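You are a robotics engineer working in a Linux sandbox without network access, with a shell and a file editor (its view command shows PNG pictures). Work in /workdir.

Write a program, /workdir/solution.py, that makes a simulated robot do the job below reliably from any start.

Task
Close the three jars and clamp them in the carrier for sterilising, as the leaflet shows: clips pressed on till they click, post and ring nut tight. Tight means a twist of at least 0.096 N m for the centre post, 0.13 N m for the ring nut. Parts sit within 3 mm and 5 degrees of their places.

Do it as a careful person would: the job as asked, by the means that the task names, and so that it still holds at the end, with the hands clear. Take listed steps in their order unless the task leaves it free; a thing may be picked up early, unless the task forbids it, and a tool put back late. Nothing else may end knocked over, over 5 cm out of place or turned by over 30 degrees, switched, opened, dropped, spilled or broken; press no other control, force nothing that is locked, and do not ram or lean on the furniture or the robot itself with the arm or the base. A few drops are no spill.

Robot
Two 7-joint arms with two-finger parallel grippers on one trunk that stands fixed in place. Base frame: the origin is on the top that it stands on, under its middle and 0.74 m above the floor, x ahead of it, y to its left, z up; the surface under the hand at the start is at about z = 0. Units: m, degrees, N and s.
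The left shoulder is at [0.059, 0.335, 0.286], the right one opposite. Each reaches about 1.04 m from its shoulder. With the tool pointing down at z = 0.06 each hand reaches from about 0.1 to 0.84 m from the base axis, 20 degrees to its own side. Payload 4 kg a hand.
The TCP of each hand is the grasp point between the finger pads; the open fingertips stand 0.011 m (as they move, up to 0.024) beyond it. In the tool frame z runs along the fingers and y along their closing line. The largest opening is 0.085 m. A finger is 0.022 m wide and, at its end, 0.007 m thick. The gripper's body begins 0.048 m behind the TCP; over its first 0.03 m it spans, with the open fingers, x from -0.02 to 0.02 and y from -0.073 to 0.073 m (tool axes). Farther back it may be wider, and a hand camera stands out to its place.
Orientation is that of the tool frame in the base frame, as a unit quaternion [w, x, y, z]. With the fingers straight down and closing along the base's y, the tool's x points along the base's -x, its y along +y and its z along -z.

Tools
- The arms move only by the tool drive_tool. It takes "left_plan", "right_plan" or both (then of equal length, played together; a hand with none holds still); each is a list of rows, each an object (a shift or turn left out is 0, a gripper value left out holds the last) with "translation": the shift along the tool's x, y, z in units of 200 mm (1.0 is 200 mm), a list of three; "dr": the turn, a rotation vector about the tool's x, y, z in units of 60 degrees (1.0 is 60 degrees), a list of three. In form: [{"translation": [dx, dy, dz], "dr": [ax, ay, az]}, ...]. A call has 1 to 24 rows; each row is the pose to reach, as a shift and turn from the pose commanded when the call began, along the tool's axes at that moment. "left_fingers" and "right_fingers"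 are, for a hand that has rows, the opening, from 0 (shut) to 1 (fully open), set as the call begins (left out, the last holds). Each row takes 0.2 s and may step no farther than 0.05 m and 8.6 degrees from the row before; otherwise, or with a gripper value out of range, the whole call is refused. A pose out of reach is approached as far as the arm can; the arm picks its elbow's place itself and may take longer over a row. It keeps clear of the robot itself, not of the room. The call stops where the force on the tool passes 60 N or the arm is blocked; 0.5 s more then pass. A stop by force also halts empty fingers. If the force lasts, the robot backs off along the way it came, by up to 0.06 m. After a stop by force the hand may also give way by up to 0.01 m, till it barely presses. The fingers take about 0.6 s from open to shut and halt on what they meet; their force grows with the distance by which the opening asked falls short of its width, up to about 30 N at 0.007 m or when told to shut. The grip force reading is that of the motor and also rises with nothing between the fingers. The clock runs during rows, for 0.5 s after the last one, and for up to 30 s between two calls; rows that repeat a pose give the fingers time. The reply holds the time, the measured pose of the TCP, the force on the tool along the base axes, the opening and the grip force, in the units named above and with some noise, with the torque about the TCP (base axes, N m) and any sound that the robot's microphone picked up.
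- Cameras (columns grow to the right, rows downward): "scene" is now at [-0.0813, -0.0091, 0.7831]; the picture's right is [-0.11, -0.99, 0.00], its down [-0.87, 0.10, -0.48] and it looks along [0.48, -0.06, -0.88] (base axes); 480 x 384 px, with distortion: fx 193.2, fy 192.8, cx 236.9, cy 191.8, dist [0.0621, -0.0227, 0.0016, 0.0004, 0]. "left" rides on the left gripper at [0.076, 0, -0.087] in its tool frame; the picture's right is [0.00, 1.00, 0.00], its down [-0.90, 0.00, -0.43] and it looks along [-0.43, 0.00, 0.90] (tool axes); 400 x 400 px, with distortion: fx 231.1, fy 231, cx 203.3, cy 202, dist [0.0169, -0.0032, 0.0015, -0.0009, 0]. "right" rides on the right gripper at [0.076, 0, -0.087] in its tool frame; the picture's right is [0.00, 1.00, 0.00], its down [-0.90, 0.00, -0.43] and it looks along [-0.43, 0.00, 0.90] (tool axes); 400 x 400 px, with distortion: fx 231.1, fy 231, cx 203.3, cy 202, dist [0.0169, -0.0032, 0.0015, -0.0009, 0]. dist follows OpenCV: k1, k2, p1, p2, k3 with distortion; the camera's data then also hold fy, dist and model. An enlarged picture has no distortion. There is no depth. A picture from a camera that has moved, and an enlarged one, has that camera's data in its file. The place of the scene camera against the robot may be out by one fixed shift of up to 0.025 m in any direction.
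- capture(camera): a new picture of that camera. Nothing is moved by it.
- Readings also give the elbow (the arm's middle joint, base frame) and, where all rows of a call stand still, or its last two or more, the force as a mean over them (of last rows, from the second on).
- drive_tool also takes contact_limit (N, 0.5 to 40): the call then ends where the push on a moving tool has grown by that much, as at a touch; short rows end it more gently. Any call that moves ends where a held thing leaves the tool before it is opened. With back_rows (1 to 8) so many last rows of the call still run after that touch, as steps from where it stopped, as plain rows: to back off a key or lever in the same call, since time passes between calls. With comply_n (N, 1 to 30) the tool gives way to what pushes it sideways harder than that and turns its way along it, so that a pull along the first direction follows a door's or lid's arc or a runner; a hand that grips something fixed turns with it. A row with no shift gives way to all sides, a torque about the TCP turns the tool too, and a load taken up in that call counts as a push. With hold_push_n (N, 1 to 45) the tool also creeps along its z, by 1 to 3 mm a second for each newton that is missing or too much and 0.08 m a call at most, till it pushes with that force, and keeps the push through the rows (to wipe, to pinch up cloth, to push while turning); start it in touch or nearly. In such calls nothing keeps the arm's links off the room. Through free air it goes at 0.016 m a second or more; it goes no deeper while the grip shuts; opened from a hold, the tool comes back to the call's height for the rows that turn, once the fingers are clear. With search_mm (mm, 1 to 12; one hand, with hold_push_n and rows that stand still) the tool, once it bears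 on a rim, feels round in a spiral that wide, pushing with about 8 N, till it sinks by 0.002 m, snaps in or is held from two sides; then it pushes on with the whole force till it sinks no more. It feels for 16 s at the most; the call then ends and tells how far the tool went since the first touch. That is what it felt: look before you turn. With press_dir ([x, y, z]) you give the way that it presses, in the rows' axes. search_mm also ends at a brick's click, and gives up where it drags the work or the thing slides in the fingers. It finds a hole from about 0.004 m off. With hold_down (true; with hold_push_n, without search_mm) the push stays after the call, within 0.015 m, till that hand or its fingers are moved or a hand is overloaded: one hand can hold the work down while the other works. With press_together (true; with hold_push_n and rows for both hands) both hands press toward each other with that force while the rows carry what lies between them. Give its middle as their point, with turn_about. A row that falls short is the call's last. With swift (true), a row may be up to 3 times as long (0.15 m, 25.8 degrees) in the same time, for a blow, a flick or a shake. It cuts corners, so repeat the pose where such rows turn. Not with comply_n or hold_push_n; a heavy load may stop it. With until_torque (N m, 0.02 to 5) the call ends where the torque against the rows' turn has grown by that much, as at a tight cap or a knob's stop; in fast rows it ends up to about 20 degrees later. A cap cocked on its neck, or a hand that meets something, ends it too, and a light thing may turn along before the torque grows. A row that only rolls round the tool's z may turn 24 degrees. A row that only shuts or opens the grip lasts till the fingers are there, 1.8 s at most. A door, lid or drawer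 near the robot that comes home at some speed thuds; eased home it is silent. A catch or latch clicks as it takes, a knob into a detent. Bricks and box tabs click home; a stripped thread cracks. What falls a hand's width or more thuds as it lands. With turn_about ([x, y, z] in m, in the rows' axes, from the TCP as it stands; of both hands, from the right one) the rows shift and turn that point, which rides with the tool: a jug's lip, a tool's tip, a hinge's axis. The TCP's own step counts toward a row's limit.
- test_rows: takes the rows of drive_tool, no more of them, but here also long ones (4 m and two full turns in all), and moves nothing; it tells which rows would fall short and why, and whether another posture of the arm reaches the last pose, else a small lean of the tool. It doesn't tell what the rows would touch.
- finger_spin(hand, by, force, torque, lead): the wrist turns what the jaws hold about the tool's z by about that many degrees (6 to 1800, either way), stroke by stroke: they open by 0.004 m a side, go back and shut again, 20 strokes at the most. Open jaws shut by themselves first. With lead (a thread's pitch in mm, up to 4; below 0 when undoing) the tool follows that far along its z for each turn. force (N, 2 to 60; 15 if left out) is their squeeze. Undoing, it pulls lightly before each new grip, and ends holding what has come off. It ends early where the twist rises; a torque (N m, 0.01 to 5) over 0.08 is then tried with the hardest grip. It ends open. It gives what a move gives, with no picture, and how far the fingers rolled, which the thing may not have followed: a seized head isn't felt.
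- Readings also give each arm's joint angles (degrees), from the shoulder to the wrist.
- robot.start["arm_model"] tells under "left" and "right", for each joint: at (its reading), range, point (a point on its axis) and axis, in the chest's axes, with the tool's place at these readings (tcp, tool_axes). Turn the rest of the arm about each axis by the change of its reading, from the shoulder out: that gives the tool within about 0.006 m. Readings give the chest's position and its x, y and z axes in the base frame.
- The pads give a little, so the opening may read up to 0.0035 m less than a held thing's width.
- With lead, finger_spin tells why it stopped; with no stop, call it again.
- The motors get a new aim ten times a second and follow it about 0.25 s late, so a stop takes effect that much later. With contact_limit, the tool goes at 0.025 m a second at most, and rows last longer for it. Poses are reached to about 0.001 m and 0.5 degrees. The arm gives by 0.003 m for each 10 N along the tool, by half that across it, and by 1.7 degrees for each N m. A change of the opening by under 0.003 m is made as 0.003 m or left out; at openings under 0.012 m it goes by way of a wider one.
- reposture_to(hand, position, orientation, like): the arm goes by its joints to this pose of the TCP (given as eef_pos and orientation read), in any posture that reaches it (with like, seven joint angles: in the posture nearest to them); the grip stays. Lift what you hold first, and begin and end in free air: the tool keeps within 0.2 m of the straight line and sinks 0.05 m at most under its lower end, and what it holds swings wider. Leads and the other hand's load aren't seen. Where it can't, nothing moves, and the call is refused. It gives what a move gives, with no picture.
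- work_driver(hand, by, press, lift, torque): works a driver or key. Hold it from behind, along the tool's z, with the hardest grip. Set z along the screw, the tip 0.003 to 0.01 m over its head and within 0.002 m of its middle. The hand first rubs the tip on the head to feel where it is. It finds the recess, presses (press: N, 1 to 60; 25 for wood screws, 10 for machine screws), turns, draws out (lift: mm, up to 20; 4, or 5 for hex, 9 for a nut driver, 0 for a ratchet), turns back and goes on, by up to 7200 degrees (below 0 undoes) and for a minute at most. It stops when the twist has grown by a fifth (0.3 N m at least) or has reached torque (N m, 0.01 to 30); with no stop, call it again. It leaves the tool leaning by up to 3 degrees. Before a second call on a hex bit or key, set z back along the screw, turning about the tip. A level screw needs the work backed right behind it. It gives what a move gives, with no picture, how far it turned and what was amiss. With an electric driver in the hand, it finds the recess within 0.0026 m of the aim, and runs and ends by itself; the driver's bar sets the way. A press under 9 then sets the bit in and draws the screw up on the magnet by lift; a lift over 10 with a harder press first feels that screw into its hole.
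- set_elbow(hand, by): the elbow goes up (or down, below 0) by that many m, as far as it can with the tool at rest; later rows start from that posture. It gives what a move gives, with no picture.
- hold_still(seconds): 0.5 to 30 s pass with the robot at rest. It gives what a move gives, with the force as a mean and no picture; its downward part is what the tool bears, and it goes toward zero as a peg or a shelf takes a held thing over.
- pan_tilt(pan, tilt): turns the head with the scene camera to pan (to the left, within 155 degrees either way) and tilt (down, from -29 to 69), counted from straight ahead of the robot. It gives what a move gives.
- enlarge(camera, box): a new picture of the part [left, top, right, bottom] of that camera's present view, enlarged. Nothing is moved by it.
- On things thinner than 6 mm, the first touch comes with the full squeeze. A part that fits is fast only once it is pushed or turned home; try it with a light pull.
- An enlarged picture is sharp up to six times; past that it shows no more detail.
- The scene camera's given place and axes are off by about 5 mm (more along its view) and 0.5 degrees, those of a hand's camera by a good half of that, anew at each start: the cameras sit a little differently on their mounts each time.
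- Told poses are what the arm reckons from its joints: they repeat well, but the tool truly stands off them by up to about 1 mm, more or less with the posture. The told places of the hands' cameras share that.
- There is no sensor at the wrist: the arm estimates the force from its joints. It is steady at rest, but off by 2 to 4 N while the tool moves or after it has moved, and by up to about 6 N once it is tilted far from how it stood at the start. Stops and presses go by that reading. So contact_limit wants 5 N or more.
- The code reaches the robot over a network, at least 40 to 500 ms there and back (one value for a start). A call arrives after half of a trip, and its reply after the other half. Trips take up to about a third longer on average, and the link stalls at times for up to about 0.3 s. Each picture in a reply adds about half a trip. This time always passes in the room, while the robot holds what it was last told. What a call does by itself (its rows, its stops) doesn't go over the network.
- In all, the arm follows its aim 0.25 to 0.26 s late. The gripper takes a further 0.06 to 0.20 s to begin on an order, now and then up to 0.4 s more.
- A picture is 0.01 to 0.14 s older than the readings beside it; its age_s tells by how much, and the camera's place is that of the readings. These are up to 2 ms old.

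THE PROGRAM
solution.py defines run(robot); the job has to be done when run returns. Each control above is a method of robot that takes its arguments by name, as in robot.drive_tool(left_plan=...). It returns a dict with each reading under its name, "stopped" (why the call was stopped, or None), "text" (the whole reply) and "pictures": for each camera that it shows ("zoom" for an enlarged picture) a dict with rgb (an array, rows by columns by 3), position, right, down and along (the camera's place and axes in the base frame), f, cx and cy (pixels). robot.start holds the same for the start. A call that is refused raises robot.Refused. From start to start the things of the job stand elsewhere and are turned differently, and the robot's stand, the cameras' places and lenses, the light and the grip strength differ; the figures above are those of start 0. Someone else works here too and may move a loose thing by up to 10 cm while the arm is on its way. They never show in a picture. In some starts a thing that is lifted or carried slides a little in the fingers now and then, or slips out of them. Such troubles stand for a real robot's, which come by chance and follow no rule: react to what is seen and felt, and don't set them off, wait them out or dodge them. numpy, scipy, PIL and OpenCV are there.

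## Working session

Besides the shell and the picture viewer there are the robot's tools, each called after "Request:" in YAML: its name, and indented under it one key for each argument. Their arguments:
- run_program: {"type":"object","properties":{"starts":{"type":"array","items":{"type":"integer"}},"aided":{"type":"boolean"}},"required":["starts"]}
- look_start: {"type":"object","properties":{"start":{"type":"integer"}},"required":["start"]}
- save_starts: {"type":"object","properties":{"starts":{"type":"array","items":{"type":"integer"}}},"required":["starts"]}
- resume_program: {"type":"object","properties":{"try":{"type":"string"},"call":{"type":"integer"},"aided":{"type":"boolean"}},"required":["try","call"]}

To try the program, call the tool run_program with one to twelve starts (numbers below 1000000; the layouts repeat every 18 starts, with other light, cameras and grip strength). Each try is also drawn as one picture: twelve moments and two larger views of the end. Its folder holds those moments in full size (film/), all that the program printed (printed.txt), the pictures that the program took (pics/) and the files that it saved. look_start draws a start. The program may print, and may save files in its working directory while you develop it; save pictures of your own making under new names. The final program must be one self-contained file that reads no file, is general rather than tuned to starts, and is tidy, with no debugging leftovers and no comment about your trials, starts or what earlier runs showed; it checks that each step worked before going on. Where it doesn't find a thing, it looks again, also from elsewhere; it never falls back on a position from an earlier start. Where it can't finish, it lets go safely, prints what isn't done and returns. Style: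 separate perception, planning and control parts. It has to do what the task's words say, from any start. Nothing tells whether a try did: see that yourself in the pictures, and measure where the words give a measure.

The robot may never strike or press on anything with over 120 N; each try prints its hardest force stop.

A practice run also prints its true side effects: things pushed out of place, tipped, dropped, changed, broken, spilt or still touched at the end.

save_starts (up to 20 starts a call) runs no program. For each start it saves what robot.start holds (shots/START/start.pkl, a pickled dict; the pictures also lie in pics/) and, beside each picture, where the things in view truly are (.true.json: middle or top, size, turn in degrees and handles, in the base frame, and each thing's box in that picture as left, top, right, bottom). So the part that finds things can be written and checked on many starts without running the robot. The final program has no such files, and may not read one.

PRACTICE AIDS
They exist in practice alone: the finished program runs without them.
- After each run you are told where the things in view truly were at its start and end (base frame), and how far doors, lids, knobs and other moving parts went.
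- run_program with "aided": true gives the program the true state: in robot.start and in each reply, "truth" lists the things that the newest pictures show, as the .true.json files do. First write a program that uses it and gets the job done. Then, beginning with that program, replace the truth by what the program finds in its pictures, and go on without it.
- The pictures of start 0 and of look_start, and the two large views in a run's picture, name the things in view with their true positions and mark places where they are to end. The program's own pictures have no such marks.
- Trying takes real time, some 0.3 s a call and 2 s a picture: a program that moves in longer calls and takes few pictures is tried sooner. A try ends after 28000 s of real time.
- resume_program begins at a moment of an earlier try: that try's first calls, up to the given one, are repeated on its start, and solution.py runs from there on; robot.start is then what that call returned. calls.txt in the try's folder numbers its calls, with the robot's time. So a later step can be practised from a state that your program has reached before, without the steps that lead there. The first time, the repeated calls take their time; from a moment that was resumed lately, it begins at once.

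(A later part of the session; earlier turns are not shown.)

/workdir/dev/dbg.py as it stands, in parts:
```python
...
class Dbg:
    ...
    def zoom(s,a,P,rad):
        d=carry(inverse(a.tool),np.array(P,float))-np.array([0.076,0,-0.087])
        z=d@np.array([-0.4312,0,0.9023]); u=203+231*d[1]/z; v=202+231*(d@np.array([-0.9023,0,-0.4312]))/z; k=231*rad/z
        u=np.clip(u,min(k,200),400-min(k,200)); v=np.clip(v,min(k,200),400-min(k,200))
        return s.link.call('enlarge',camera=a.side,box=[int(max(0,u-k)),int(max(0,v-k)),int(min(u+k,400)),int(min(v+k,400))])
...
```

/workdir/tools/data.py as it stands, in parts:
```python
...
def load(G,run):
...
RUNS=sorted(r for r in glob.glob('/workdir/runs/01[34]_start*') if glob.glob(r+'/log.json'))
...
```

```bash
cd /workdir && cat src/40_kin.py src/42_space.py src/44_views.py
```

```text
# ======================================================================================
# Planning: the arm
# ======================================================================================

def skew(v):
    return np.cross(np.eye(3), v)


def about(axis, angles):
    """Rotation matrices about one axis, for an array of angles in radians."""
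    k = skew(axis)
    return np.eye(3) + np.sin(angles)[..., None, None] * k + (1 - np.cos(angles))[..., None, None] * (k @ k)


class Kinematics:
    """One seven-joint arm. Postures are arrays (n, 7) of joint angles."""

    def __init__(self, model, chest):
        self.rest = np.array(model["at"])
        self.low, self.high = np.array(model["range"]).T
        self.points = carry(chest, model["point"])
        self.axes = unit(np.array(model["axis"]) @ chest[:3, :3].T)
        self.tool = chest @ frame(model["tcp"], *model["tool_axes"][1:])
        upright, points, axes = (part[0] for part in self.forward(np.zeros((1, 7))))
        self.upright = upright[:3, :3]
        self.signs = np.sign(axes.sum(1))
        self.shoulder = points[1]
        self.lengths = norm(np.diff([points[1], points[3], points[5], upright[:3, 3]], axis=0))

    def forward(self, postures):
        """The tool's poses, and a point on each joint's axis with that axis."""
        angles = np.radians(postures - self.rest)
        rot, origin = np.tile(np.eye(3), (len(angles), 1, 1)), np.zeros((len(angles), 3))
        points, axes = [], []
        for joint, (point, axis) in enumerate(zip(self.points, self.axes)):
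            points.append(rot @ point + origin)
            axes.append(rot @ axis)
            rot = rot @ about(axis, angles[:, joint])
            origin = points[-1] - rot @ point
        poses = np.tile(np.eye(4), (len(angles), 1, 1))
        poses[:, :3, :3], poses[:, :3, 3] = rot, origin
        return poses @ self.tool, np.stack(points, 1), np.stack(axes, 1)

    def nudge(self, postures, target):
        """The least joint motion towards a pose, and how far off the tool was before it."""
        tool, points, axes = self.forward(postures)
        spin = np.cross(tool[:, :3, :3], target[..., :3, :3], axis=-2).sum(-1) / 2
        error = np.c_[target[..., :3, 3] - tool[:, :3, 3], spin]
        levers = np.concatenate([np.cross(axes, tool[:, None, :3, 3] - points), axes], -1)
        weights = np.linalg.solve(np.swapaxes(levers, 1, 2) @ levers + 2e-5 * np.eye(6), error[..., None])
        return postures + np.degrees(levers @ weights)[..., 0], norm(error)

    def follow(self, postures, path):
        """How the arm, from each posture, takes a path of poses: (n, rows, 7), and whether it can."""
        trace, able = [], np.ones(len(postures), bool)
        for target in path:
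            before = postures
            for _ in range(3):
                postures, error = self.nudge(postures, target)
            able &= (error < 0.003) & (np.abs(postures - before).max(1) < 35)
            trace.append(postures)
        return np.stack(trace, 1), able

    def slack(self, postures):
        """The distance to the nearest joint stop."""
        return np.minimum(postures - self.low, self.high - postures).min(-1)

    def within_reach(self, poses):
        """Whether the elbow can bend and stretch far enough for each of a stack of poses."""
        upper, fore, hand = self.lengths
        span = norm(poses[:, :3, 3] - hand * poses[:, :3, 2] - self.shoulder)
        bend = np.degrees(np.arccos(np.clip((span ** 2 - upper ** 2 - fore ** 2) / (2 * upper * fore), -1, 1)))
        return (bend > self.low[3] + 15) & (bend < self.high[3] - 7)

    def postures(self, target, swivel_step=12):
        """A spread of postures that reach a pose."""
        upper, fore, hand = self.lengths
        reach = target[:3, 3] - hand * target[:3, 2] - self.shoulder
        span = norm(reach)
        if not abs(upper - fore) < span < upper + fore:
            return np.zeros((0, 7))
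        along = (span ** 2 + upper ** 2 - fore ** 2) / (2 * span)
        across = frame(self.shoulder, Z, reach)[:3, :2]
        swivel = np.radians(np.arange(-90, 91, swivel_step))
        elbow = along * unit(reach) + np.sqrt(upper ** 2 - along ** 2) * np.c_[np.sin(swivel), np.cos(swivel)] @ across.T
        found = []
        for shoulder_side, wrist_side in itertools.product((1, -1), repeat=2):
            rot, angles = np.tile(np.eye(3), (len(elbow), 1, 1)), []
            for link, side in ((elbow, shoulder_side), (reach - elbow, 1), (target[:3, 2], wrist_side)):
                x, y, z = np.einsum("nji,nj->in", rot, np.broadcast_to(unit(link), elbow.shape))
                angles += [np.arctan2(side * y, side * x), side * np.arccos(np.clip(z, -1, 1))]
                rot = rot @ about(Z, angles[-2]) @ about(Y, angles[-1])
            rest = np.swapaxes(rot, 1, 2) @ target[:3, :3] @ self.upright.T
            angles.append(np.arctan2(rest[:, 1, 0], rest[:, 0, 0]))
            found.append(np.degrees(angles).T * self.signs)
        found = np.concatenate(found)
        found = found[self.slack(found) > -3]
        for _ in range(4):
            found, error = self.nudge(found, target)
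        return found[(error < 0.001) & (self.slack(found) > 0)]



# ======================================================================================
# Planning: free space and routes
# ======================================================================================

FULL_OPENING = 0.085


def fingertip(opening):
    """How far the fingertips stand beyond the TCP; they swing forward as they close."""
    link = 57.15 * MM
    sine = opening / (2 * link) - 0.094
    return 11 * MM + link * (np.sqrt(1 - sine ** 2) - 0.759)


def hand_solids(opening):
    """The gripper with its camera and wrist, in the tool frame."""
    half, tip = opening / 2 / MM, fingertip(opening) / MM
    extents = [((-25, 25), (-40, 40), (-48, -75)), ((-39, 39), (-42, 42), (-72, -300)),
               ((-60, 0), (-20, 20), (-80, -140)), ((50, 102), (-26, 26), (-76, -135)), ((0, 88), (-47, 47), (-130, -200))]
    for side in (1, -1):
        extents += [((-11, 11), (side * half, side * (half + 7.5)), (tip, tip - 38)),
                    ((-8, 8), (side * half, side * (half + 14)), (tip - 4, tip - 34)),
                    ((-15, 15), (side * half, side * (half + 34)), (tip - 31, tip - 48)),
                    ((-20, 20), (side * max(half - 14, 0), side * max(half + 34, 60)), (tip - 44, -60)),
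                    ((-20, 20), (0, side * max(half + 34, 69)), (-48, -105))]
    return [Box(*e, scale=MM) for e in extents]


def booth_solids(board):
    """The furniture round the work board, whose frame lies on the table under the board's middle."""
    leaflet = board @ shift(0.155, 0, 0) @ turn(Y, 36)
    return [Box((-0.21, 0.45), (-0.388, -0.42), (0, 1.0), board),  # side wall
            Box((-0.21, -0.16), (-0.372, -0.425), (0, 1.0), board),  # its front post
            Box((-0.305, 0), (-0.415, -0.45), (0.42, 0.75), board),  # towel
            Box((-0.64, 0), (-0.41, -0.45), (0.71, 0.76), board),  # towel rail
            Box((-0.64, -0.58), (-0.41, -0.45), (0.71, 1.5), board),  # its stay
            Box((0.365, 0.45), (-0.44, 0.65), (0, 1.0), board),  # back wall
            Box((-0.30, 0.45), (-0.46, 0.65), (0.96, 1.1), board),  # roof
            Box((0, 0.2), (-0.39, 0.075), (0, 0.34), leaflet),
            Box((0.01, 0.26), (0.37, 0.62), (0, 0.08), board)]  # cloth


MAST = [Box((-0.15, 0.07), (-0.055, 0.055), (0, 0.06)), Box((-0.2, 0.04), (-0.04, 0.04), (0, 0.9)),
        Box((-0.28, -0.02), (-0.12, 0.12), (0.72, 1.0))]


class Load:
    """What a hand is like as it moves: its opening, and the part in it with its pose in the tool frame."""

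    def __init__(self, opening, part=None, hold=None):
        self.opening, self.part, self.hold = opening, part, hold
        self.solids = hand_solids(opening)
        self.corners = np.concatenate([solid.corners() for solid in self.solids])
        self.cargo = carry(hold, part.kind.outline) if part else np.zeros((0, 3))


class Workspace:
    """Everything that an arm has to keep clear of."""

    LINK_BALLS = [(1, 3, share, 0.058) for share in (0.25, 0.45, 0.65, 0.85)] + [(1, 3, 1.0, 0.072)] \
        + [(3, 5, share, 0.052) for share in (0.25, 0.5, 0.75)] + [(3, 5, 1.0, 0.06), (5, 6, 0.5, 0.047), (5, 6, 1.0, 0.044)]
    HAND_BALLS = [(0, 0, -0.1, 0.055), (0, 0, -0.02, 0.055), (0, 0.04, -0.06, 0.04), (0, -0.04, -0.06, 0.04),
                  (0.08, 0, -0.11, 0.055)]

    def __init__(self, arms):
        self.arms, self.parts = arms, []
        self.furniture = list(MAST)
        self.ground = [Box((-1.2, 1.2), (-1.4, 1.4), (-1, 0))]

    def furnish(self, board):
        self.furniture = MAST + booth_solids(board)
        self.ground = self.ground[:1] + [Box(*BOARD_EXTENTS, board)]

    def balls(self, arm, postures):
        """The tool's poses, and spheres that cover the arm's links and then its hand."""
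        tool, points, _ = arm.kinematics.forward(postures)
        links = [points[:, a] + share * (points[:, b] - points[:, a]) for a, b, share, _ in self.LINK_BALLS]
        hand = np.array(self.HAND_BALLS)
        centres = np.concatenate([np.stack(links, 1), carry(tool, hand[:, :3])], 1)
        return tool, centres, np.r_[[ball[3] for ball in self.LINK_BALLS], hand[:, 3]]

    def arm_room(self, arm, postures):
        """The clearance of the arm's links from the furniture and the parts, and of all of it from the robot."""
        _, centres, radii = self.balls(arm, postures)
        count = len(self.LINK_BALLS)
        solids = self.furniture + self.ground + [part.bounds() for part in self.standing()]
        room = (nearest(solids, centres[:, :count]) - radii[:count]).min(1)
        for other in self.arms:
            x, y, z = other.kinematics.shoulder
            column = Box((x - 0.06, x + 0.06), (y - 0.07, y + 0.07), (0, z + 0.06))
            room = np.minimum(room, (column.distance(centres[:, 7:]) - radii[7:]).min(1))
            if other is not arm:
                spacing = norm(centres[:, :, None] - self.balls(other, other.posture[None])[1][0])
                room = np.minimum(room, (spacing - radii - radii[:, None]).min((1, 2)) - 0.02)
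        own = norm(centres[:, count:, None] - centres[:, None, :4]) - radii[:4] - radii[count:, None]
        return np.minimum(room, own.min((1, 2)))

    def standing(self, without=()):
        return [part for part in self.parts if part.pose is not None and not part.held and part not in without]

    def hand_room(self, tools, load, without=(), ground=True):
        """The clearance of the hand alone at each of a stack of tool poses."""
        room = nearest(self.furniture + self.ground * ground, carry(tools, load.corners)).min(1)
        for part in self.standing(without):
            near = np.flatnonzero(nearest(load.solids, carry(inverse(tools), part.middle())) < part.kind.radius + 0.03)
            if len(near):
                points = carry(inverse(tools[near]) @ part.pose, part.kind.surface)
                room[near] = np.minimum(room[near], nearest(load.solids, points).min(1))
        return np.minimum(room, 0.03)

    def cargo_room(self, tools, load):
        if not load.part:
            return np.full(len(tools), np.inf)
        solids = self.furniture + self.ground + [part.bounds() for part in self.standing()]
        return nearest(solids, carry(tools, load.cargo)).min(1)

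    def room(self, arm, postures, load):
        tools = arm.kinematics.forward(postures)[0]
        return np.min([self.arm_room(arm, postures), self.hand_room(tools, load), self.cargo_room(tools, load)], axis=0)


def keeps_clear(room, margin):
    """Whether a way keeps a margin. It may begin or end with less, if it gets no worse than there."""
    if room.min() >= margin:
        return True
    tight = np.flatnonzero(room < margin)
    lead = tight[tight == np.arange(len(tight))]
    tail = tight[tight == len(room) - len(tight) + np.arange(len(tight))]
    return (len(np.union1d(lead, tail)) == len(tight)
            and all(room[run].min() > min(room[end], room[-1]) - 2 * MM for run, end in ((lead, 0), (tail, -1)) if len(run)))


class Router:
    """Finds ways for one arm. A route is a list of ("rows", poses) and ("joints", posture)."""

    MARGIN = 0.012
    SWING_MARGIN = 0.018
    WEIGHTS = np.array([1, 1, 0.8, 0.8, 0.4, 0.4, 0.1])
    SLACK = 7
    LIFTS = (0.0, 0.24, 0.32)

    def __init__(self, arm, space):
        self.arm, self.space, self.kinematics = arm, space, arm.kinematics
        self.random = np.random.default_rng(0)

    def able_for(self, postures, legs):
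        """The cost of starting the short straight legs of a job from each posture; infinite if it fails."""
        if not len(postures):
            return np.zeros(0)
        trace, able = self.kinematics.follow(postures, polyline([legs[0], *legs], step=0.03))
        room = self.space.arm_room(self.arm, trace.reshape(-1, 7)).reshape(trace.shape[:2]).min(1)
        slack = self.kinematics.slack(trace).min(1)
        cost = 3 * np.maximum(0, 25 - slack) + 3000 * np.maximum(0, 0.035 - room) + 100 * (postures[:, 5] < -10)
        return np.where(able & (slack > self.SLACK) & (room > 0.005), cost, np.inf)

    def effort(self, pose, start):
        """A quick guess at the cost of reaching a pose from a posture, and the posture that would be taken."""
        postures = self.kinematics.postures(pose, swivel_step=18)
        if not len(postures):
            return np.inf, None
        slack, room = self.kinematics.slack(postures), self.space.arm_room(self.arm, postures)
        cost = (np.abs(postures - start).max(1) + 3 * np.maximum(0, 25 - slack) + 3000 * np.maximum(0, 0.035 - room)
                + 100 * (postures[:, 5] < -10))
        cost[(slack < self.SLACK + 1) | (room < 0.006)] = np.inf
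        return cost.min(), postures[cost.argmin()]

    @staticmethod
    def raised(pose, height):
        return shift(0, 0, max(0, height - pose[2, 3])) @ pose

    def straight(self, start, path, load):
        """The posture in which a path of poses ends, or None if it is not free."""
        trace, able = self.kinematics.follow(start[None], path)
        trace = np.r_[start[None], trace[0]]
        slack = self.kinematics.slack(trace)
        if not able[0] or slack.min() < min(self.SLACK, slack[0] - 0.5):
            return None
        share = np.array([0, 1 / 3, 2 / 3])[:, None]
        fine = np.r_[(trace[:-1, None] + share * np.diff(trace, axis=0)[:, None]).reshape(-1, 7), trace[-1:]]
        return trace[-1] if keeps_clear(self.space.room(self.arm, fine, load), self.MARGIN) else None

    def by_rows(self, legs, load):
        here, goal = self.arm.aim, legs[0]
        options = []
        for extra, lift in itertools.product((0, -1, 1), self.LIFTS):
            height = max(lift, min(here[2, 3], goal[2, 3]))
            top, over = self.raised(here, height), self.raised(goal, height)
            rise = line(here, top) if height > here[2, 3] else []
            fall = line(over, goal) if height > goal[2, 3] else []
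            options.append(np.array([*rise, *line(top, over, extra_turns=extra), *fall]))
        for path in sorted(options, key=len):
            end = self.straight(self.arm.posture, path, load) if len(path) < 60 else None
            if end is not None and self.able_for(end[None], legs)[0] < 110:
                return [("rows", path)]
        return None

    def swing_is_free(self, a, b, load):
        postures = np.linspace(a, b, int(np.abs(b - a).max() / 3) + 2)
        return keeps_clear(self.space.room(self.arm, postures, load), self.SWING_MARGIN)

    def swings(self, start, goal, load, patience):
        """Postures that lead from start to goal by free joint moves (two random trees that meet)."""
        if self.swing_is_free(start, goal, load):
            return [goal]
        trees = [[[start]], [[goal]]]
        for attempt in range(patience):
            aim = start + self.random.uniform() * (goal - start) + self.random.normal(0, min(30 + attempt, 80), 7)
            aim = np.clip(aim, self.kinematics.low + 10, self.kinematics.high - 10)
            ends = []
            for tree in trees[::1 if attempt % 2 else -1]:
                way = min(tree, key=lambda way: norm((way[-1] - aim) * self.WEIGHTS))
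                reached = self.free_stretch(way[-1], aim, load)
                if reached is None:
                    break
                tree.append(way + [reached])
                ends.append(aim := reached)
            if len(ends) == 2 and np.allclose(*ends):
                return self.shortened(trees[0][-1] + trees[1][-1][-2::-1], load)
        return None

    def free_stretch(self, a, b, load):
        """The farthest posture on the way from a to b that a free joint move reaches, if it is worth the move."""
        postures = np.linspace(a, b, int(np.abs(b - a).max() / 3) + 2)
        room = self.space.room(self.arm, postures, load)
        tight = np.flatnonzero(room < min(room[0] - 0.5 * MM, self.SWING_MARGIN))
        good = np.flatnonzero(room[:tight[0] if len(tight) else None] > self.SWING_MARGIN + 2 * MM)
        return postures[good[-1]] if len(good) and good[-1] > 2 else None

    def shortened(self, postures, load):
        for _ in range(8 * len(postures)):
            first, last = np.sort(self.random.uniform(0, len(postures) - 1, 2))
            i, j = int(first), int(last)
            a = postures[i] + (first - i) * (postures[i + 1] - postures[i])
            b = postures[j] + (last - j) * (postures[j + 1] - postures[j])
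            if j - i > 1 and self.space.room(self.arm, np.linspace(a, b, 40), load).min() > self.SWING_MARGIN:
                postures = postures[:i + 1] + [a, b] + postures[j + 1:]
        kept = [0]
        while kept[-1] < len(postures) - 1:
            kept.append(next((j for j in range(len(postures) - 1, kept[-1] + 1, -1)
                              if self.swing_is_free(postures[kept[-1]], postures[j], load)), kept[-1] + 1))
        return [postures[index] for index in kept[1:]]

    def by_joints(self, legs, load, patience):
        start, route = self.arm.posture, []
        if self.arm.aim[2, 3] < 0.23:
            path = line(self.arm.aim, self.raised(self.arm.aim, 0.25))
            end = self.straight(start, path, load)
            if end is not None:
                start, route = end, [("rows", path)]
        for lift in (0.25, 0.0):
            above = self.raised(legs[0], lift)
            descent = line(above, legs[0])
            postures = self.kinematics.postures(above)
            cost = self.able_for(postures, [above, *legs]) + np.abs(postures - start).max(1)
            for index in np.argsort(cost)[:4]:
                if np.isfinite(cost[index]) and self.straight(postures[index], descent, load) is not None:
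                    swings = self.swings(start, postures[index], load, patience)
                    if swings:
                        return route + [("joints", posture) for posture in swings] + [("rows", descent)]
        return None

    def route(self, legs, load, patience=40):
        """A way to the first of some poses, arriving in a posture that can go on through the others."""
        return self.by_rows(legs, load) or self.by_joints(legs, load, patience)


# ======================================================================================
# Planning: views
# ======================================================================================

def slanted(azimuth, tilt):
    """The direction that leans from the vertical by tilt, towards azimuth."""
    return np.cos(np.radians(tilt)) * Z + np.sin(np.radians(tilt)) * heading(azimuth)


DIRECTIONS = np.array([Z] + [slanted(azimuth, tilt) for tilt, step in ((14, 45), (28, 30), (42, 30))
                             for azimuth in range(0, 360, step)])


def from_above(directions):
    return 5 * angle_between(directions, Z)


def apart_from(used):
    """A cost of viewing directions that prefers those far from the ones already used."""
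    def cost(directions):
        return 7 * np.maximum(0, 48 - angle_between(directions[:, None], np.array(used)).min(1))
    return cost if len(used) else from_above


def view_poses(arm, target, radius, distance, direction_cost=from_above, yaws=range(0, 360, 30)):
    """Tool poses from which the hand's camera sees a ball clear of the fingers, the best first."""
    half = np.degrees(np.arctan(radius / distance))
    aims = [turn(X, -up) @ turn(Y, -aside) @ inverse(arm.camera.mount)
            for up in {min(25, 39 - half), max(half - 5, 0)} for aside in ((0, 17, -17) if half < 20 else (0,))]
    space = arm.router.space
    others = [solid for part in space.standing() if norm(part.middle() - target) > 0.03
              for solid in part.placed(part.kind.solids)]
    rim = target + 0.5 * radius * np.array([X, Y, -X, -Y, 0 * Z])
    blocked = [hidden(rim, target + distance * direction, others, 0.2).mean() for direction in DIRECTIONS]
    poses, costs = [], []
    for direction, cost in zip(DIRECTIONS, direction_cost(DIRECTIONS) + 200 * np.array(blocked)):
        for yaw in yaws:
            poses += [frame(target + distance * direction, heading(yaw), -direction) @ aim for aim in aims]
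            costs += [cost] * len(aims)
    poses = np.array(poses)
    costs = np.array(costs) + 1.5 * np.maximum(0, angle_between(poses[:, :3, 2], -Z) - 20)
    turns = np.degrees(Rotation.from_matrix(poses[:, :3, :3] @ arm.aim[:3, :3].T).magnitude())
    order = np.argsort(costs + 0.7 * turns + 100 * norm(poses[:, :3, 3] - arm.aim[:3, 3]))
    order = order[arm.kinematics.within_reach(poses[order])]
    for batch in np.array_split(order, len(order) // 30 + 1):
        batch = batch[space.hand_room(poses[batch], arm.load) > 0.02] if len(batch) else batch
        efforts = np.array([arm.router.effort(pose, arm.posture)[0] for pose in poses[batch]])
        ranked = np.argsort(0.7 * efforts + costs[batch])[:3]
        yield from (poses[batch[index]] for index in ranked if np.isfinite(efforts[index]))
```

```bash
cd /workdir && cat src/50_arm.py dev/e8.py dev/dbg.py build.sh tools/data.py tools/viz.py tools/truths.py
```

```text
# ======================================================================================
# Control: one arm
# ======================================================================================

def read_pose(position, orientation):
    pose = shift(position)
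    pose[:3, :3] = Rotation.from_quat(np.roll(orientation, -1)).as_matrix()
    return pose


class Link:
    """The connection to the robot; it keeps the newest readings."""

    def __init__(self, robot):
        self.robot, self.readings = robot, robot.start

    def call(self, name, **arguments):
        reply = getattr(self.robot, name)(**arguments)
        if "left_eef_pos" in reply:
            self.readings = reply
        return reply


class Arm:
    """Moves one arm. aim is the pose last commanded, tool the pose last measured."""

    MAX_ROWS = 24

    def __init__(self, link, side):
        self.link, self.side = link, side
        start = link.robot.start
        chest = frame(start["chest position"], *start["chest axes"][1:])
        self.kinematics = Kinematics(start["arm_model"][side], chest)
        self.aim = self.tool
        self.load = Load(FULL_OPENING)
        self.camera = Camera(side, start["pictures"][side], self.tool)
        self.router = None

    def reading(self, name):
        return np.array(self.link.readings[f"{self.side}_{name}"])

    @property
    def tool(self):
        return read_pose(self.reading("eef_pos"), self.reading("orientation"))

    @property
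    def posture(self):
        return self.reading("joint angles")

    @property
    def opening(self):
        return float(self.reading("opening"))

    @property
    def force(self):
        return self.reading("wrist_force")

    def drive(self, poses, opening=None, **options):
        """Runs through poses as rows and returns the last reply."""
        for first in range(0, len(poses), self.MAX_ROWS):
            batch = poses[first:first + self.MAX_ROWS]
            options[f"{self.side}_plan"] = [
                {"translation": (carry(inverse(self.aim), pose[:3, 3]) / 0.2).tolist(),
                 "dr": (turn_vector(self.aim, pose) / 60).tolist()} for pose in batch]
            if opening is not None:
                options[f"{self.side}_fingers"] = float(np.clip(opening / FULL_OPENING, 0, 1))
            reply = self.link.call("drive_tool", **options)
            self.aim = batch[-1]
            distance, angle = gap(self.aim, self.tool)
            if reply["stopped"] or "hold_push_n" in options or distance > 4 * MM or angle > 2:
                self.aim = self.tool
            if reply["stopped"]:
                break
        return reply

    def move(self, pose, step=0.04, settle=0, **options):
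        return self.drive(list(line(self.aim, pose, step)) + [pose] * settle, **options)

    def stay(self, rows=2, **options):
        return self.drive([self.aim] * rows, **options)

    def swing(self, posture):
        """Goes to a posture by the joints, in stretches short enough to be taken as planned."""
        start = self.posture
        count = int(np.abs((posture - start) * [1, 1, 1, 1, 1, 1, 0.3]).max() / 70) + 1
        for between in np.linspace(start, posture, count + 1)[1:]:
            pose = self.kinematics.forward(between[None])[0][0]
            quaternion = np.roll(Rotation.from_matrix(pose[:3, :3]).as_quat(), 1)
            try:
                reply = self.link.call("reposture_to", hand=self.side, position=pose[:3, 3].tolist(),
                                       orientation=quaternion.tolist(), like=between.tolist())
            except self.link.robot.Refused as refusal:
                raise Setback(f"the {self.side} arm could not change its posture: {refusal}") from refusal
            self.aim = self.tool if reply["stopped"] else pose
            if reply["stopped"] or np.abs(self.posture - between).max() > 20:
                raise Setback(f"the {self.side} arm did not take the planned posture")

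    def travel(self, route, opening=None):
        for how, where in route:
            if how == "joints":
                self.swing(where)
                continue
            reply = self.drive(where, opening)
            if reply["stopped"] or gap(self.aim, where[-1])[0] > 6 * MM:
                raise Setback(f"the {self.side} arm stopped on its way: {reply['stopped']}")

    def go(self, *legs, patience=40):
        """Goes to the first pose, in a posture from which the others can be reached in turn."""
        route = self.router.route(legs, self.load, patience)
        if not route:
            raise Setback(f"no free way for the {self.side} arm")
        self.travel(route)

    def true_up(self, pose):
        """Takes out the small error with which the arm has come to rest."""
        for _ in range(2):
            distance, angle = gap(pose, self.tool)
            if distance < 0.45 * MM and angle < 0.4:
                break
            self.aim = self.tool
            self.move(pose, settle=1)

    def set_opening(self, opening):
        self.stay(1, opening=opening)
        self.load = Load(opening)



    def shoot(self, target, radius):
        """A picture of a ball round a point, from where the hand is."""
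        reply = self.link.call("enlarge", camera=self.side, box=self.camera.window(self.tool, target, radius))
        return Picture(reply["pictures"]["zoom"], self.camera, hand_solids(self.opening))

    def view(self, target, radius, distance, **wishes):
        """Brings the camera to a good place for a picture of a ball round a point, and takes it."""
        for pose in itertools.islice(view_poses(self, target, radius, distance, **wishes), 9):
            route = self.router.route([pose], self.load)
            if route:
                self.travel(route)
                return self.shoot(target, radius)
        raise Setback(f"the {self.side} camera cannot get a view")


KINDS={'jar':JAR,'seal':SEAL,'lid':LID,'holder':HOLDER,'clip':CLIP,'post':POST,'nut':NUT}
def rough(t):
    k=KINDS[t['name'].split()[-1]]
    if t['tilt']>45 or k in (CLIP,NUT,HOLDER):
        h=(t['foot_top_z'][1]-t['foot_top_z'][0])/MM
        k2=Kind(k.name,[Cylinder(k.radius/MM*0.9,(0,h))],0,spacing=0.004)
        return Part(k2,shift(*t['centre'][:2],t['foot_top_z'][0]))
    return Part(k,shift(np.array(t['centre'])-k.middle))
def run(robot):
    post=[t for t in robot.start['truth'] if 'post' in t['name']][0]
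    board=shift(post['centre'][0]+0.11,post['centre'][1]-0.07,0)
    b=Dbg(robot,board); L,R=b.L,b.R; log=[]; things=[]
    def note(r):
        for t in r.get('truth',[]):
            if t['name'].split()[-1] in KINDS and not any(o['name']==t['name'] and norm(np.array(o['centre'])-t['centre'])<0.004 for o in things):
                things.append(t); b.space.parts.append(rough(t))
    note(robot.start)
    call=b.link.call
    def spy(name,**k):
        r=call(name,**k)
        if name=='enlarge': note(r)
        return r
    b.link.call=spy
    def view(a,tag,*args,**k):
        try:
            p=a.view(*args,**k); log.append(dict(tag=tag,side=a.side,opening=a.opening,target=list(map(float,args[0])))); return p
        except Setback as e: print('FAIL',tag,args[0],e)
    b.link.call('enlarge',camera='scene',box=[120,70,370,270]); log.append(dict(tag='scene',side='scene'))
    park={L:ori(carry(board,[0.08,0.42,0.33]),150),R:ori(carry(board,[0.03,-0.25,0.36]),180)}
    C=carry(board,[0.04,0,0.02])
    R.go(park[R],patience=600); print('parked',b.link.readings['time_s'])
    for a,sign in((L,1),(R,-1)):
        used=[]
        for yaws in ([0,30,-30],[90*sign,120*sign,60*sign],[180,150,210],[-90*sign,-60*sign,-120*sign]):
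            p=view(a,'carrier',C,0.105,0.23,direction_cost=apart_from(used[-2:]),yaws=yaws)
            if p: used.append(unit(p.pose[:3,3]-C))
        for x,y in ((0.19,0.093),(0,0.093),(-0.19,0.093),(-0.19,0.28),(0,0.28),(0.19,0.28)):
            view(a,'tile',carry(board,[x,y*sign,0.015]),0.15,0.34,yaws=(0,90,180,270))
        print(a.side,'survey',b.link.readings['time_s'])
        mine=[t for t in things if (t['centre'][1]-board[1,3]>0.03)==(a is L)]
        for t in sorted(mine,key=lambda t:(round(t['centre'][1]/0.12),t['centre'][0])):
            P=np.array(t['centre'])+np.random.normal(0,0.002,3); k=KINDS[t['name'].split()[-1]]; used=[]
            for _ in range(3):
                p=view(a,k.name,P,k.radius+0.015,0.19+max(0,k.radius-0.045),direction_cost=apart_from(used))
                if p: used.append(unit(p.pose[:3,3]-P)); log[-1]['truth']=t
        a.go(park[a]); print(a.side,'done',b.link.readings['time_s'])
    json.dump(dict(log=log,things=things,board=board.tolist(),mounts={a.side:a.camera.mount.tolist() for a in (L,R)}),open('log.json','w'))
import pickle, time, json
ARM0={'left': {'at': [-8.98, 20.87, -49.32, 84.72, 15.86, 81.61, 139.18], 'range': [[-175.0, 175.0], [-126.0, 126.0], [-175.0, 175.0], [2.0, 145.0], [-175.0, 175.0], [-117.0, 117.0], [-175.0, 175.0]], 'point': [[0.06, 0.33, -0.1283], [0.0592, 0.3353, 0.0], [0.1322, 0.3533, 0.1966], [0.2024, 0.3602, 0.3949], [0.3548, 0.2207, 0.3664], [0.434, 0.1521, 0.351], [0.434, 0.1519, 0.1835]], 'axis': [[0.0, 0.0, -1.0], [-0.156, 0.9878, 0.0], [0.3518, 0.0556, 0.9344], [0.5982, 0.7544, -0.2701], [0.7493, -0.6461, -0.1452], [0.6531, 0.7573, 0.0003], [0.0008, -0.0003, -1.0]], 'slides': [False, False, False, False, False, False, False], 'tcp': [0.4341, 0.1519, 0.0415], 'tool_axes': [[-1.0, -0.0008, -0.0008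], [-0.0008, 1.0, -0.0003], [0.0008, -0.0003, -1.0]]}, 'right': {'at': [-13.55, 13.18, -39.65, 98.28, 8.81, 71.7, 151.87], 'range': [[-175.0, 175.0], [-126.0, 126.0], [-175.0, 175.0], [2.0, 145.0], [-175.0, 175.0], [-117.0, 117.0], [-175.0, 175.0]], 'point': [[0.06, -0.33, -0.1283], [0.0587, -0.3352, 0.0], [0.1039, -0.3527, 0.2049], [0.1478, -0.3582, 0.4106], [0.3196, -0.2592, 0.3461], [0.4082, -0.2116, 0.3128], [0.4081, -0.2114, 0.1454]], 'axis': [[0.0, 0.0, 1.0], [0.2342, 0.9722, 0.0], [-0.2217, 0.0534, -0.9736], [-0.4236, 0.8941, 0.1455], [-0.8372, -0.4478, 0.314], [-0.4716, 0.8818, 0.0001], [0.0, -0.0001, 1.0]], 'slides': [False, False, False, False, False, False, False], 'tcp': [0.4081, -0.2114, 0.0033], 'tool_axes': [[-1.0, -0.0002, 0.0], [-0.0002, 1.0, 0.0001], [0.0, 0.0001, -1.0]]}}
np.set_printoptions(precision=4,suppress=True,linewidth=200)
class Dbg:
    def __init__(s,robot,board=None):
        s.link=Link(robot); s.n=0
        if 'arm_model' not in robot.start:
            robot.start['arm_model']=ARM0
        call=s.link.call
        def counted(name,**k):
            s.n+=1; r=call(name,**k)
            if r.get('stopped') and 'contact_limit' not in k: print('   !! call',s.n,name,r['stopped'])
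            return r
        s.link.call=counted
        s.L,s.R=Arm(s.link,'left'),Arm(s.link,'right')
        s.space=Workspace([s.L,s.R])
        for a in (s.L,s.R): a.router=Router(a,s.space)
        s.space.furnish(board if board is not None else shift(0.365,-0.055,0))
    def show(s,a,tag=''):
        r=s.link.readings
        extra=[l for l in r['text'].split('\n') if not l.startswith(('left','right','chest','head','time_s'))]
        print(f"[{r['time_s']}s] {tag} p={(a.tool[:3,3]*1000).round(1)} F={a.force} M={a.reading('moment')} o={a.opening} g={a.reading('gripper_force')} {extra or ''}")
    def zoom(s,a,P,rad):
        d=carry(inverse(a.tool),np.array(P,float))-np.array([0.076,0,-0.087])
        z=d@np.array([-0.4312,0,0.9023]); u=203+231*d[1]/z; v=202+231*(d@np.array([-0.9023,0,-0.4312]))/z; k=231*rad/z
        u=np.clip(u,min(k,200),400-min(k,200)); v=np.clip(v,min(k,200),400-min(k,200))
        return s.link.call('enlarge',camera=a.side,box=[int(max(0,u-k)),int(max(0,v-k)),int(min(u+k,400)),int(min(v+k,400))])
    def look(s,a,P,yaw,pitch,dist,rad):
        T=ori([0,0,0],yaw,pitch); T[:3,3]=np.array(P)-T[:3,:3]@(np.array([0.076,0,-0.087])+dist*np.array([-0.4312,0,0.9023]))
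        a.go(T); return s.zoom(a,P,rad)
    def tr(s,name,cam='scene',r=None,near=None):
        r=r or s.link.call('capture',camera=cam); out=[t for t in r.get('truth',[]) if name in t['name']]
        
        if near is not None: out=sorted(out,key=lambda t:norm(np.array(t['centre'])-near))[:1]
        print('   TRUE',name,[(t['centre'],t['size'],t.get('yaw'),t.get('tilt'),t.get('foot_top_z')) for t in out]); return out
    def see(s,a,name,P,rad=0.05):
        return s.tr(name,r=s.zoom(a,P,rad),near=np.array(P))
def ori(p,yaw,pitch=0):
    return shift(np.array(p,float))@turn(Z,yaw)@turn(Y,-pitch)@np.diag([-1.,1,-1,1])
def up(T,d): return shift(0,0,d)@T
#!/bin/bash
# build.sh [experiment file]: without one, the final program
cd /workdir
if [ -n "$1" ]; then cat $(ls src/*.py | grep -v 90_) dev/dbg.py "$@" > solution.py; else cat src/*.py > solution.py; fi
python3 -m py_compile solution.py && rm -rf __pycache__
"""Loads the pictures of a look-only run as Picture objects."""
import json,glob,re,sys,numpy as np
from PIL import Image
def source(upto='99'):
    G={}
    for f in sorted(glob.glob('/workdir/src/*.py')):
        if f.split('/')[-1][:2]<=upto: exec(compile(open(f).read(),f,'exec'),G)
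    return G
def read(f):
    d=json.load(open(f.replace('.png','.json'))); d['rgb']=np.array(Image.open(f).convert('RGB')); return d
def load(G,run):
    J=json.load(open(run+'/log.json')); files=sorted(glob.glob(run+'/pics/*zoom.png'))
    assert len(files)==len(J['log']),(run,len(files),len(J['log']))
    cams={s:G['Camera'](s,read(f'{run}/pics/000_{s}.png')) for s in('left','right','scene')}
    for s in('left','right'): cams[s].mount=np.array(J['mounts'][s])
    for f,e in zip(files,J['log']):
        e['file']=f; e['pic']=G['Picture'](read(f),cams[e['side']],G['hand_solids'](e['opening']) if 'opening' in e else ())
    J['cams']=cams; J['board']=np.array(J['board'])
    return J
RUNS=sorted(r for r in glob.glob('/workdir/runs/01[34]_start*') if glob.glob(r+'/log.json'))
def truth_pose(G,t):
    """pose of an untilted or flat-lying part from its truth entry (None if not determined)"""
    shift,turn,Z,X=G['shift'],G['turn'],G['Z'],G['X']; n=t['name'].split()[-1]; c=np.array(t['centre'])
    if t['tilt']==0:
        z={'seal':0.018}.get(n,0.01 if t['foot_top_z'][0]>0.005 else 0)
        if n=='holder':
            R=turn(Z,t['yaw']-90); return shift(c[0],c[1],z)@R@shift(*HOLDER_OFF,0)
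        return shift(c[0],c[1],z)@turn(Z,t['yaw']-90 if n=='seal' else t['yaw'])
    if n=='clip' and t['tilt']==90: return shift(c[0],c[1],0.017)@turn(Z,t['yaw'])@turn(X,90)@shift(0,0,-0.02)
HOLDER_OFF=(-0.0128,0)
def groups(J):
    out={}
    for e in J['log']:
        if 'truth' in e: out.setdefault((e['tag'],tuple(e['truth']['centre'])),[]).append(e)
    return out
def calibrate_left(G,J):
    S=G['Kind']('s',[G['moved'](s,G['shift'](x,0,0)) for x in(-0.096,0,0.096) for s in G['SEAL'].solids],360)
    g=J['board']@G['shift'](0.0037,0.29,0.018)@G['turn'](G['Z'],180)
    return G['Fit'](S,g,[e['pic'] for e in J['log'] if e['tag']=='seal'],G['leeway']((1,1,0.2),0.1),(0.004,0.003,0.002,0.001,0.0006,0.0004),calibrate=True)
import numpy as np,cv2
from PIL import Image
def overlay(G,fit,k=2,gamma=1.3,pictures=None):
    ims=[]
    for t in fit.traces:
        miss,w=t.match(fit.pose,0.0004)
        im=(255*(t.picture.rgb/255)**(1/gamma)).astype(np.uint8); im=cv2.resize(im,None,fx=k,fy=k,interpolation=cv2.INTER_CUBIC)
        for p,ww in zip(t.pixels,w):
            cv2.circle(im,tuple(int(round(v*16)) for v in (p+0.5)*k-0.5),int(16*1.2),(0,255,255) if ww>0.35 else (255,0,255),-1,cv2.LINE_AA,4)
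        ims.append(Image.fromarray(im))
    return ims
def rz(G,traces_poses,rr,zr,res=0.1):
    """mean strength of circular edges about the part's z axis, over views: rows z (top down), columns r"""
    rs=np.arange(*rr,res)*1e-3; zs=np.arange(zr[1],zr[0],-res)*1e-3; acc=np.zeros((len(zs),len(rs))); n=0
    for t,pose in traces_poses:
        cam=t.picture.pose@G['shift'](*t.offset,0)
        for a in np.radians(np.arange(0,360,6)):
            o=np.array([np.cos(a),np.sin(a),0]); P=rs[None,:,None]*o+zs[:,None,None]*np.array([0,0,1.])
            W=P@pose[:3,:3].T+pose[:3,3]; px=t.picture.project(W,cam); m=W[len(zs)//2,len(rs)//2]
            al=G['unit'](t.picture.project(m+1e-3*pose[:3,:3]@np.array([-o[1],o[0],0]),cam)-t.picture.project(m,cam))
            s=t.picture.contrast(px,np.tile([-al[1],al[0]],(len(zs),1))); acc+=s/(s+10); n+=1
    acc/=n; acc=(acc-acc.min())/(acc.max()-acc.min())
    im=Image.fromarray((255*acc).astype(np.uint8)).convert('RGB')
    from PIL import ImageDraw; d=ImageDraw.Draw(im,'RGBA')
    for r in range(int(np.ceil(rr[0]/5)*5),int(rr[1]),5): x=(r-rr[0])/res; d.line([(x,0),(x,im.height)],fill=(0,255,255,50)); d.text((x+1,0),str(r),fill=(255,255,0))
    for z in range(int(np.ceil(zr[0]/5)*5),int(zr[1]),5): y=(zr[1]-z)/res; d.line([(0,y),(im.width,y)],fill=(0,255,255,50)); d.text((0,y),str(z),fill=(255,255,0))
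    from scipy import ndimage
    pk=np.argwhere((acc==ndimage.maximum_filter(acc,int(1.2/res)))&(acc>0.35))
    return im,[(round(rs[j]*1e3,1).item(),round(zs[i]*1e3,1).item(),round(acc[i,j],2).item()) for i,j in sorted(pk,key=lambda p:-acc[tuple(p)])[:14]]
def circle_report(G,kind,fits,circles,span=(2.0,2.5),res=0.1,place=(np.eye(4),),out=None):
    """for each (r,z): where, near it, do the visible samples find the strongest edge?"""
    import copy
    ims=[]
    for r,z in circles:
        dr=np.arange(-span[0],span[0]+1e-9,res)*1e-3; dz=np.arange(-span[1],span[1]+1e-9,res)*1e-3; acc=np.zeros((len(dz),len(dr))); n=0
        for f in fits:
          for pl in place:
            o=G['spokes'](r*1e-3,max(r*1e-3/5,1e-3)); k=copy.copy(kind); k.edges=G['edge_rows'](pl,r*1e-3*o+[0,0,z*1e-3],np.cross([0,0,1.],o))
            for t0 in f.traces:
                t=G['Trace'](k,f.pose,t0.picture); t.offset=t0.offset
                if len(t.edges)<3: continue
                t.project(f.pose); ax=f.pose[:3,2]; rad=np.cross(t.edges[:,3:6]@f.pose[:3,:3].T,ax)
                P=t.points[:,None,None]+dr[None,None,:,None]*rad[:,None,None]+dz[None,:,None,None]*ax
                s=t.picture.contrast(t.picture.project(P,t.camera).reshape(len(P),-1,2),t.normals); acc+=(s/(s+12)).sum(0).reshape(acc.shape); n+=len(P)
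        acc/=max(n,1); i,j=np.unravel_index(acc.argmax(),acc.shape)
        print('  circle',r,z,'-> %.1f %.1f strength %.2f (now %.2f, floor %.2f) n=%d'%(r+dr[j]*1e3,z+dz[i]*1e3,acc.max(),acc[len(dz)//2,len(dr)//2],np.median(acc),n))
        ims.append(Image.fromarray((255*((acc-acc.min())/(np.ptp(acc)+1e-9))**1.5)[::-1].astype(np.uint8)).resize((acc.shape[1]*4,acc.shape[0]*4)).convert('RGB'))
    return ims
"""All things per layout, merged over the pictures of the saved starts."""
import json,glob,numpy as np
def things(start):
    out=[]
    for f in sorted(glob.glob(f'/workdir/shots/{start%18}/pics/*.true.json')):
        for t in json.load(open(f))['things']:
            if not any(o['name']==t['name'] and np.allclose(o['centre'],t['centre'],atol=0.002) for o in out): out.append(t)
    return out
if __name__=='__main__':
    from collections import Counter
    for s in range(18): print(s,dict(Counter(t['name'].split()[-1] for t in things(s))))
```

View /workdir/start0/pics/000_scene.png

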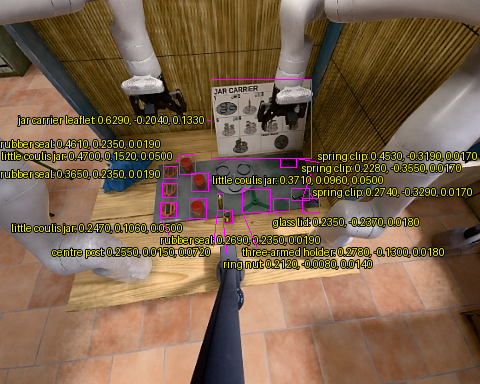

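```bash
cd /workdir && cat tools/mont.py; cat tools/mock.py; python3 - <<'E'
import sys; sys.path.insert(0,'tools')
import json,glob
from PIL import Image
from data import RUNS
print(RUNS)
for run in RUNS[:2]:
    J=json.load(open(run+'/log.json')); files=sorted(glob.glob(run+'/pics/*zoom.png'))
    ims=[Image.open(f) for f,e in zip(files,J['log']) if e['tag']=='tile']
    print(len(ims),ims[0].size)
run=RUNS[0]
J=json.load(open(run+'/log.json')); files=sorted(glob.glob(run+'/pics/*zoom.png'))
ims=[Image.open(f) for f,e in zip(files,J['log']) if e['tag']=='tile']
W=ims[0].size[0]
M=Image.new('RGB',(W*4,W*3))
for i,im in enumerate(ims): M.paste(im,((i%4)*W,(i//4)*W))
M.save('v/t.png')
E
```

```text
import sys
from PIL import Image, ImageDraw
def mont(files,out,cols=2,scale=1.0,label=True):
    ims=[Image.open(f).convert('RGB') for f in files]
    ims=[i.resize((int(i.width*scale),int(i.height*scale)),Image.LANCZOS) for i in ims]
    w=max(i.width for i in ims);h=max(i.height for i in ims)
    rows=(len(ims)+cols-1)//cols
    M=Image.new('RGB',(w*cols,h*rows))
    d=ImageDraw.Draw(M)
    for k,i in enumerate(ims):
        M.paste(i,((k%cols)*w,(k//cols)*h))
        if label:
            p=files[k].split('/')
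            d.text(((k%cols)*w+3,(k//cols)*h+3),(p[-3] if len(p)>2 else '')+'/'+p[-1],fill=(255,255,0))
    M.save(out)
if __name__=='__main__':
    mont(sys.argv[4:],sys.argv[1],int(sys.argv[2]),float(sys.argv[3]))
"""Kinematic stand-in for the robot: python3 tools/mock.py START"""
import pickle,sys,time,numpy as np
from scipy.spatial.transform import Rotation
class Mock:
    class Refused(Exception): pass
    def __init__(s,start,G,verbose=False):
        s.G=G; s.start=pickle.load(open(f'/workdir/shots/{start}/start.pkl','rb')); s.t=0; s.verbose=verbose; s.calls=0
        import json
        import truths; s.start['truth']=truths.things(start)
        s.k={h:G['Kinematics'](s.start['arm_model'][h],G['shift'](s.start['chest position'])) for h in('left','right')}
        s.q={h:np.array(s.start[h+'_joint angles']) for h in s.k}; s.open={h:0.085 for h in s.k}
        s.aim={h:s.k[h].forward(s.q[h][None])[0][0] for h in s.k}
    def reply(s,dt):
        s.t+=dt; s.calls+=1; r={'stopped':None,'text':'','time_s':round(s.t,1),'pictures':{},'truth':s.start['truth']}
        for h in s.k:
            T=s.k[h].forward(s.q[h][None])[0][0]
            r.update({h+'_eef_pos':T[:3,3].round(4).tolist(),h+'_orientation':np.roll(Rotation.from_matrix(T[:3,:3]).as_quat(),1).round(3).tolist(),h+'_joint angles':s.q[h].round(1).tolist(),h+'_opening':s.open[h],h+'_wrist_force':[0,0,0],h+'_moment':[0,0,0],h+'_gripper_force':0})
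        return r
    def drive_tool(s,**k):
        for h in s.k:
            if h+'_plan' in k:
                rows=k[h+'_plan']; assert 1<=len(rows)<=24; prev=s.aim[h]; A=prev
                for row in rows:
                    T=A@s.G['twist'](np.r_[np.array(row['translation'])*0.2,np.radians(np.array(row['dr'])*60)])
                    d,a=s.G['gap'](prev,T)
                    if d>0.05 or a>8.6: raise s.Refused(f'step {d} {a}')
                    for _ in range(4): s.q[h]=s.k[h].nudge(s.q[h][None],T)[0][0]
                    if s.k[h].slack(s.q[h])<0: print('MOCK joint limit',h,s.q[h].round())
                    prev=T
                s.aim[h]=prev
                if h+'_fingers' in k: s.open[h]=k[h+'_fingers']*0.085
                if s.verbose: print('   drive',h,len(rows),s.q[h].round())
        return s.reply(0.8+0.2*len(rows))
    def reposture_to(s,hand,position,orientation,like):
        d=np.abs(s.q[hand]-like).max(); s.q[hand]=np.array(like); s.aim[hand]=s.k[hand].forward(s.q[hand][None])[0][0]
        if s.verbose: print('   swing',hand,s.q[hand].round())
        return s.reply(1+d/19)
    def enlarge(s,camera,box):
        d=dict(s.start['pictures'][camera])
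        if camera!='scene':
            G=s.G; T0=s.k[camera].forward(np.array([s.start[camera+'_joint angles']]))[0][0]
            C=s.k[camera].forward(s.q[camera][None])[0][0]@np.linalg.inv(T0)@G['told_pose'](d)
            d.update(position=C[:3,3],right=C[:3,0],down=C[:3,1],along=C[:3,2])
        s.t+=0.4; return {'pictures':{'zoom':d},'truth':s.start['truth']}
    def __getattr__(s,n): return lambda **k: s.reply(0.5)
if __name__=='__main__':
    G={}; exec(compile(open('/workdir/solution.py').read(),'solution.py','exec'),G)
    m=Mock(int(sys.argv[1]),G,len(sys.argv)>2); t=time.time(); G['run'](m); print('MOCK done: cpu %.1f sim %.0f calls %d'%(time.time()-t,m.t,m.calls))
['/workdir/runs/013_start18', '/workdir/runs/013_start19', '/workdir/runs/013_start20', '/workdir/runs/013_start21', '/workdir/runs/013_start23', '/workdir/runs/013_start24', '/workdir/runs/013_start25', '/workdir/runs/013_start26']
12 (400, 400)
12 (400, 400)
```

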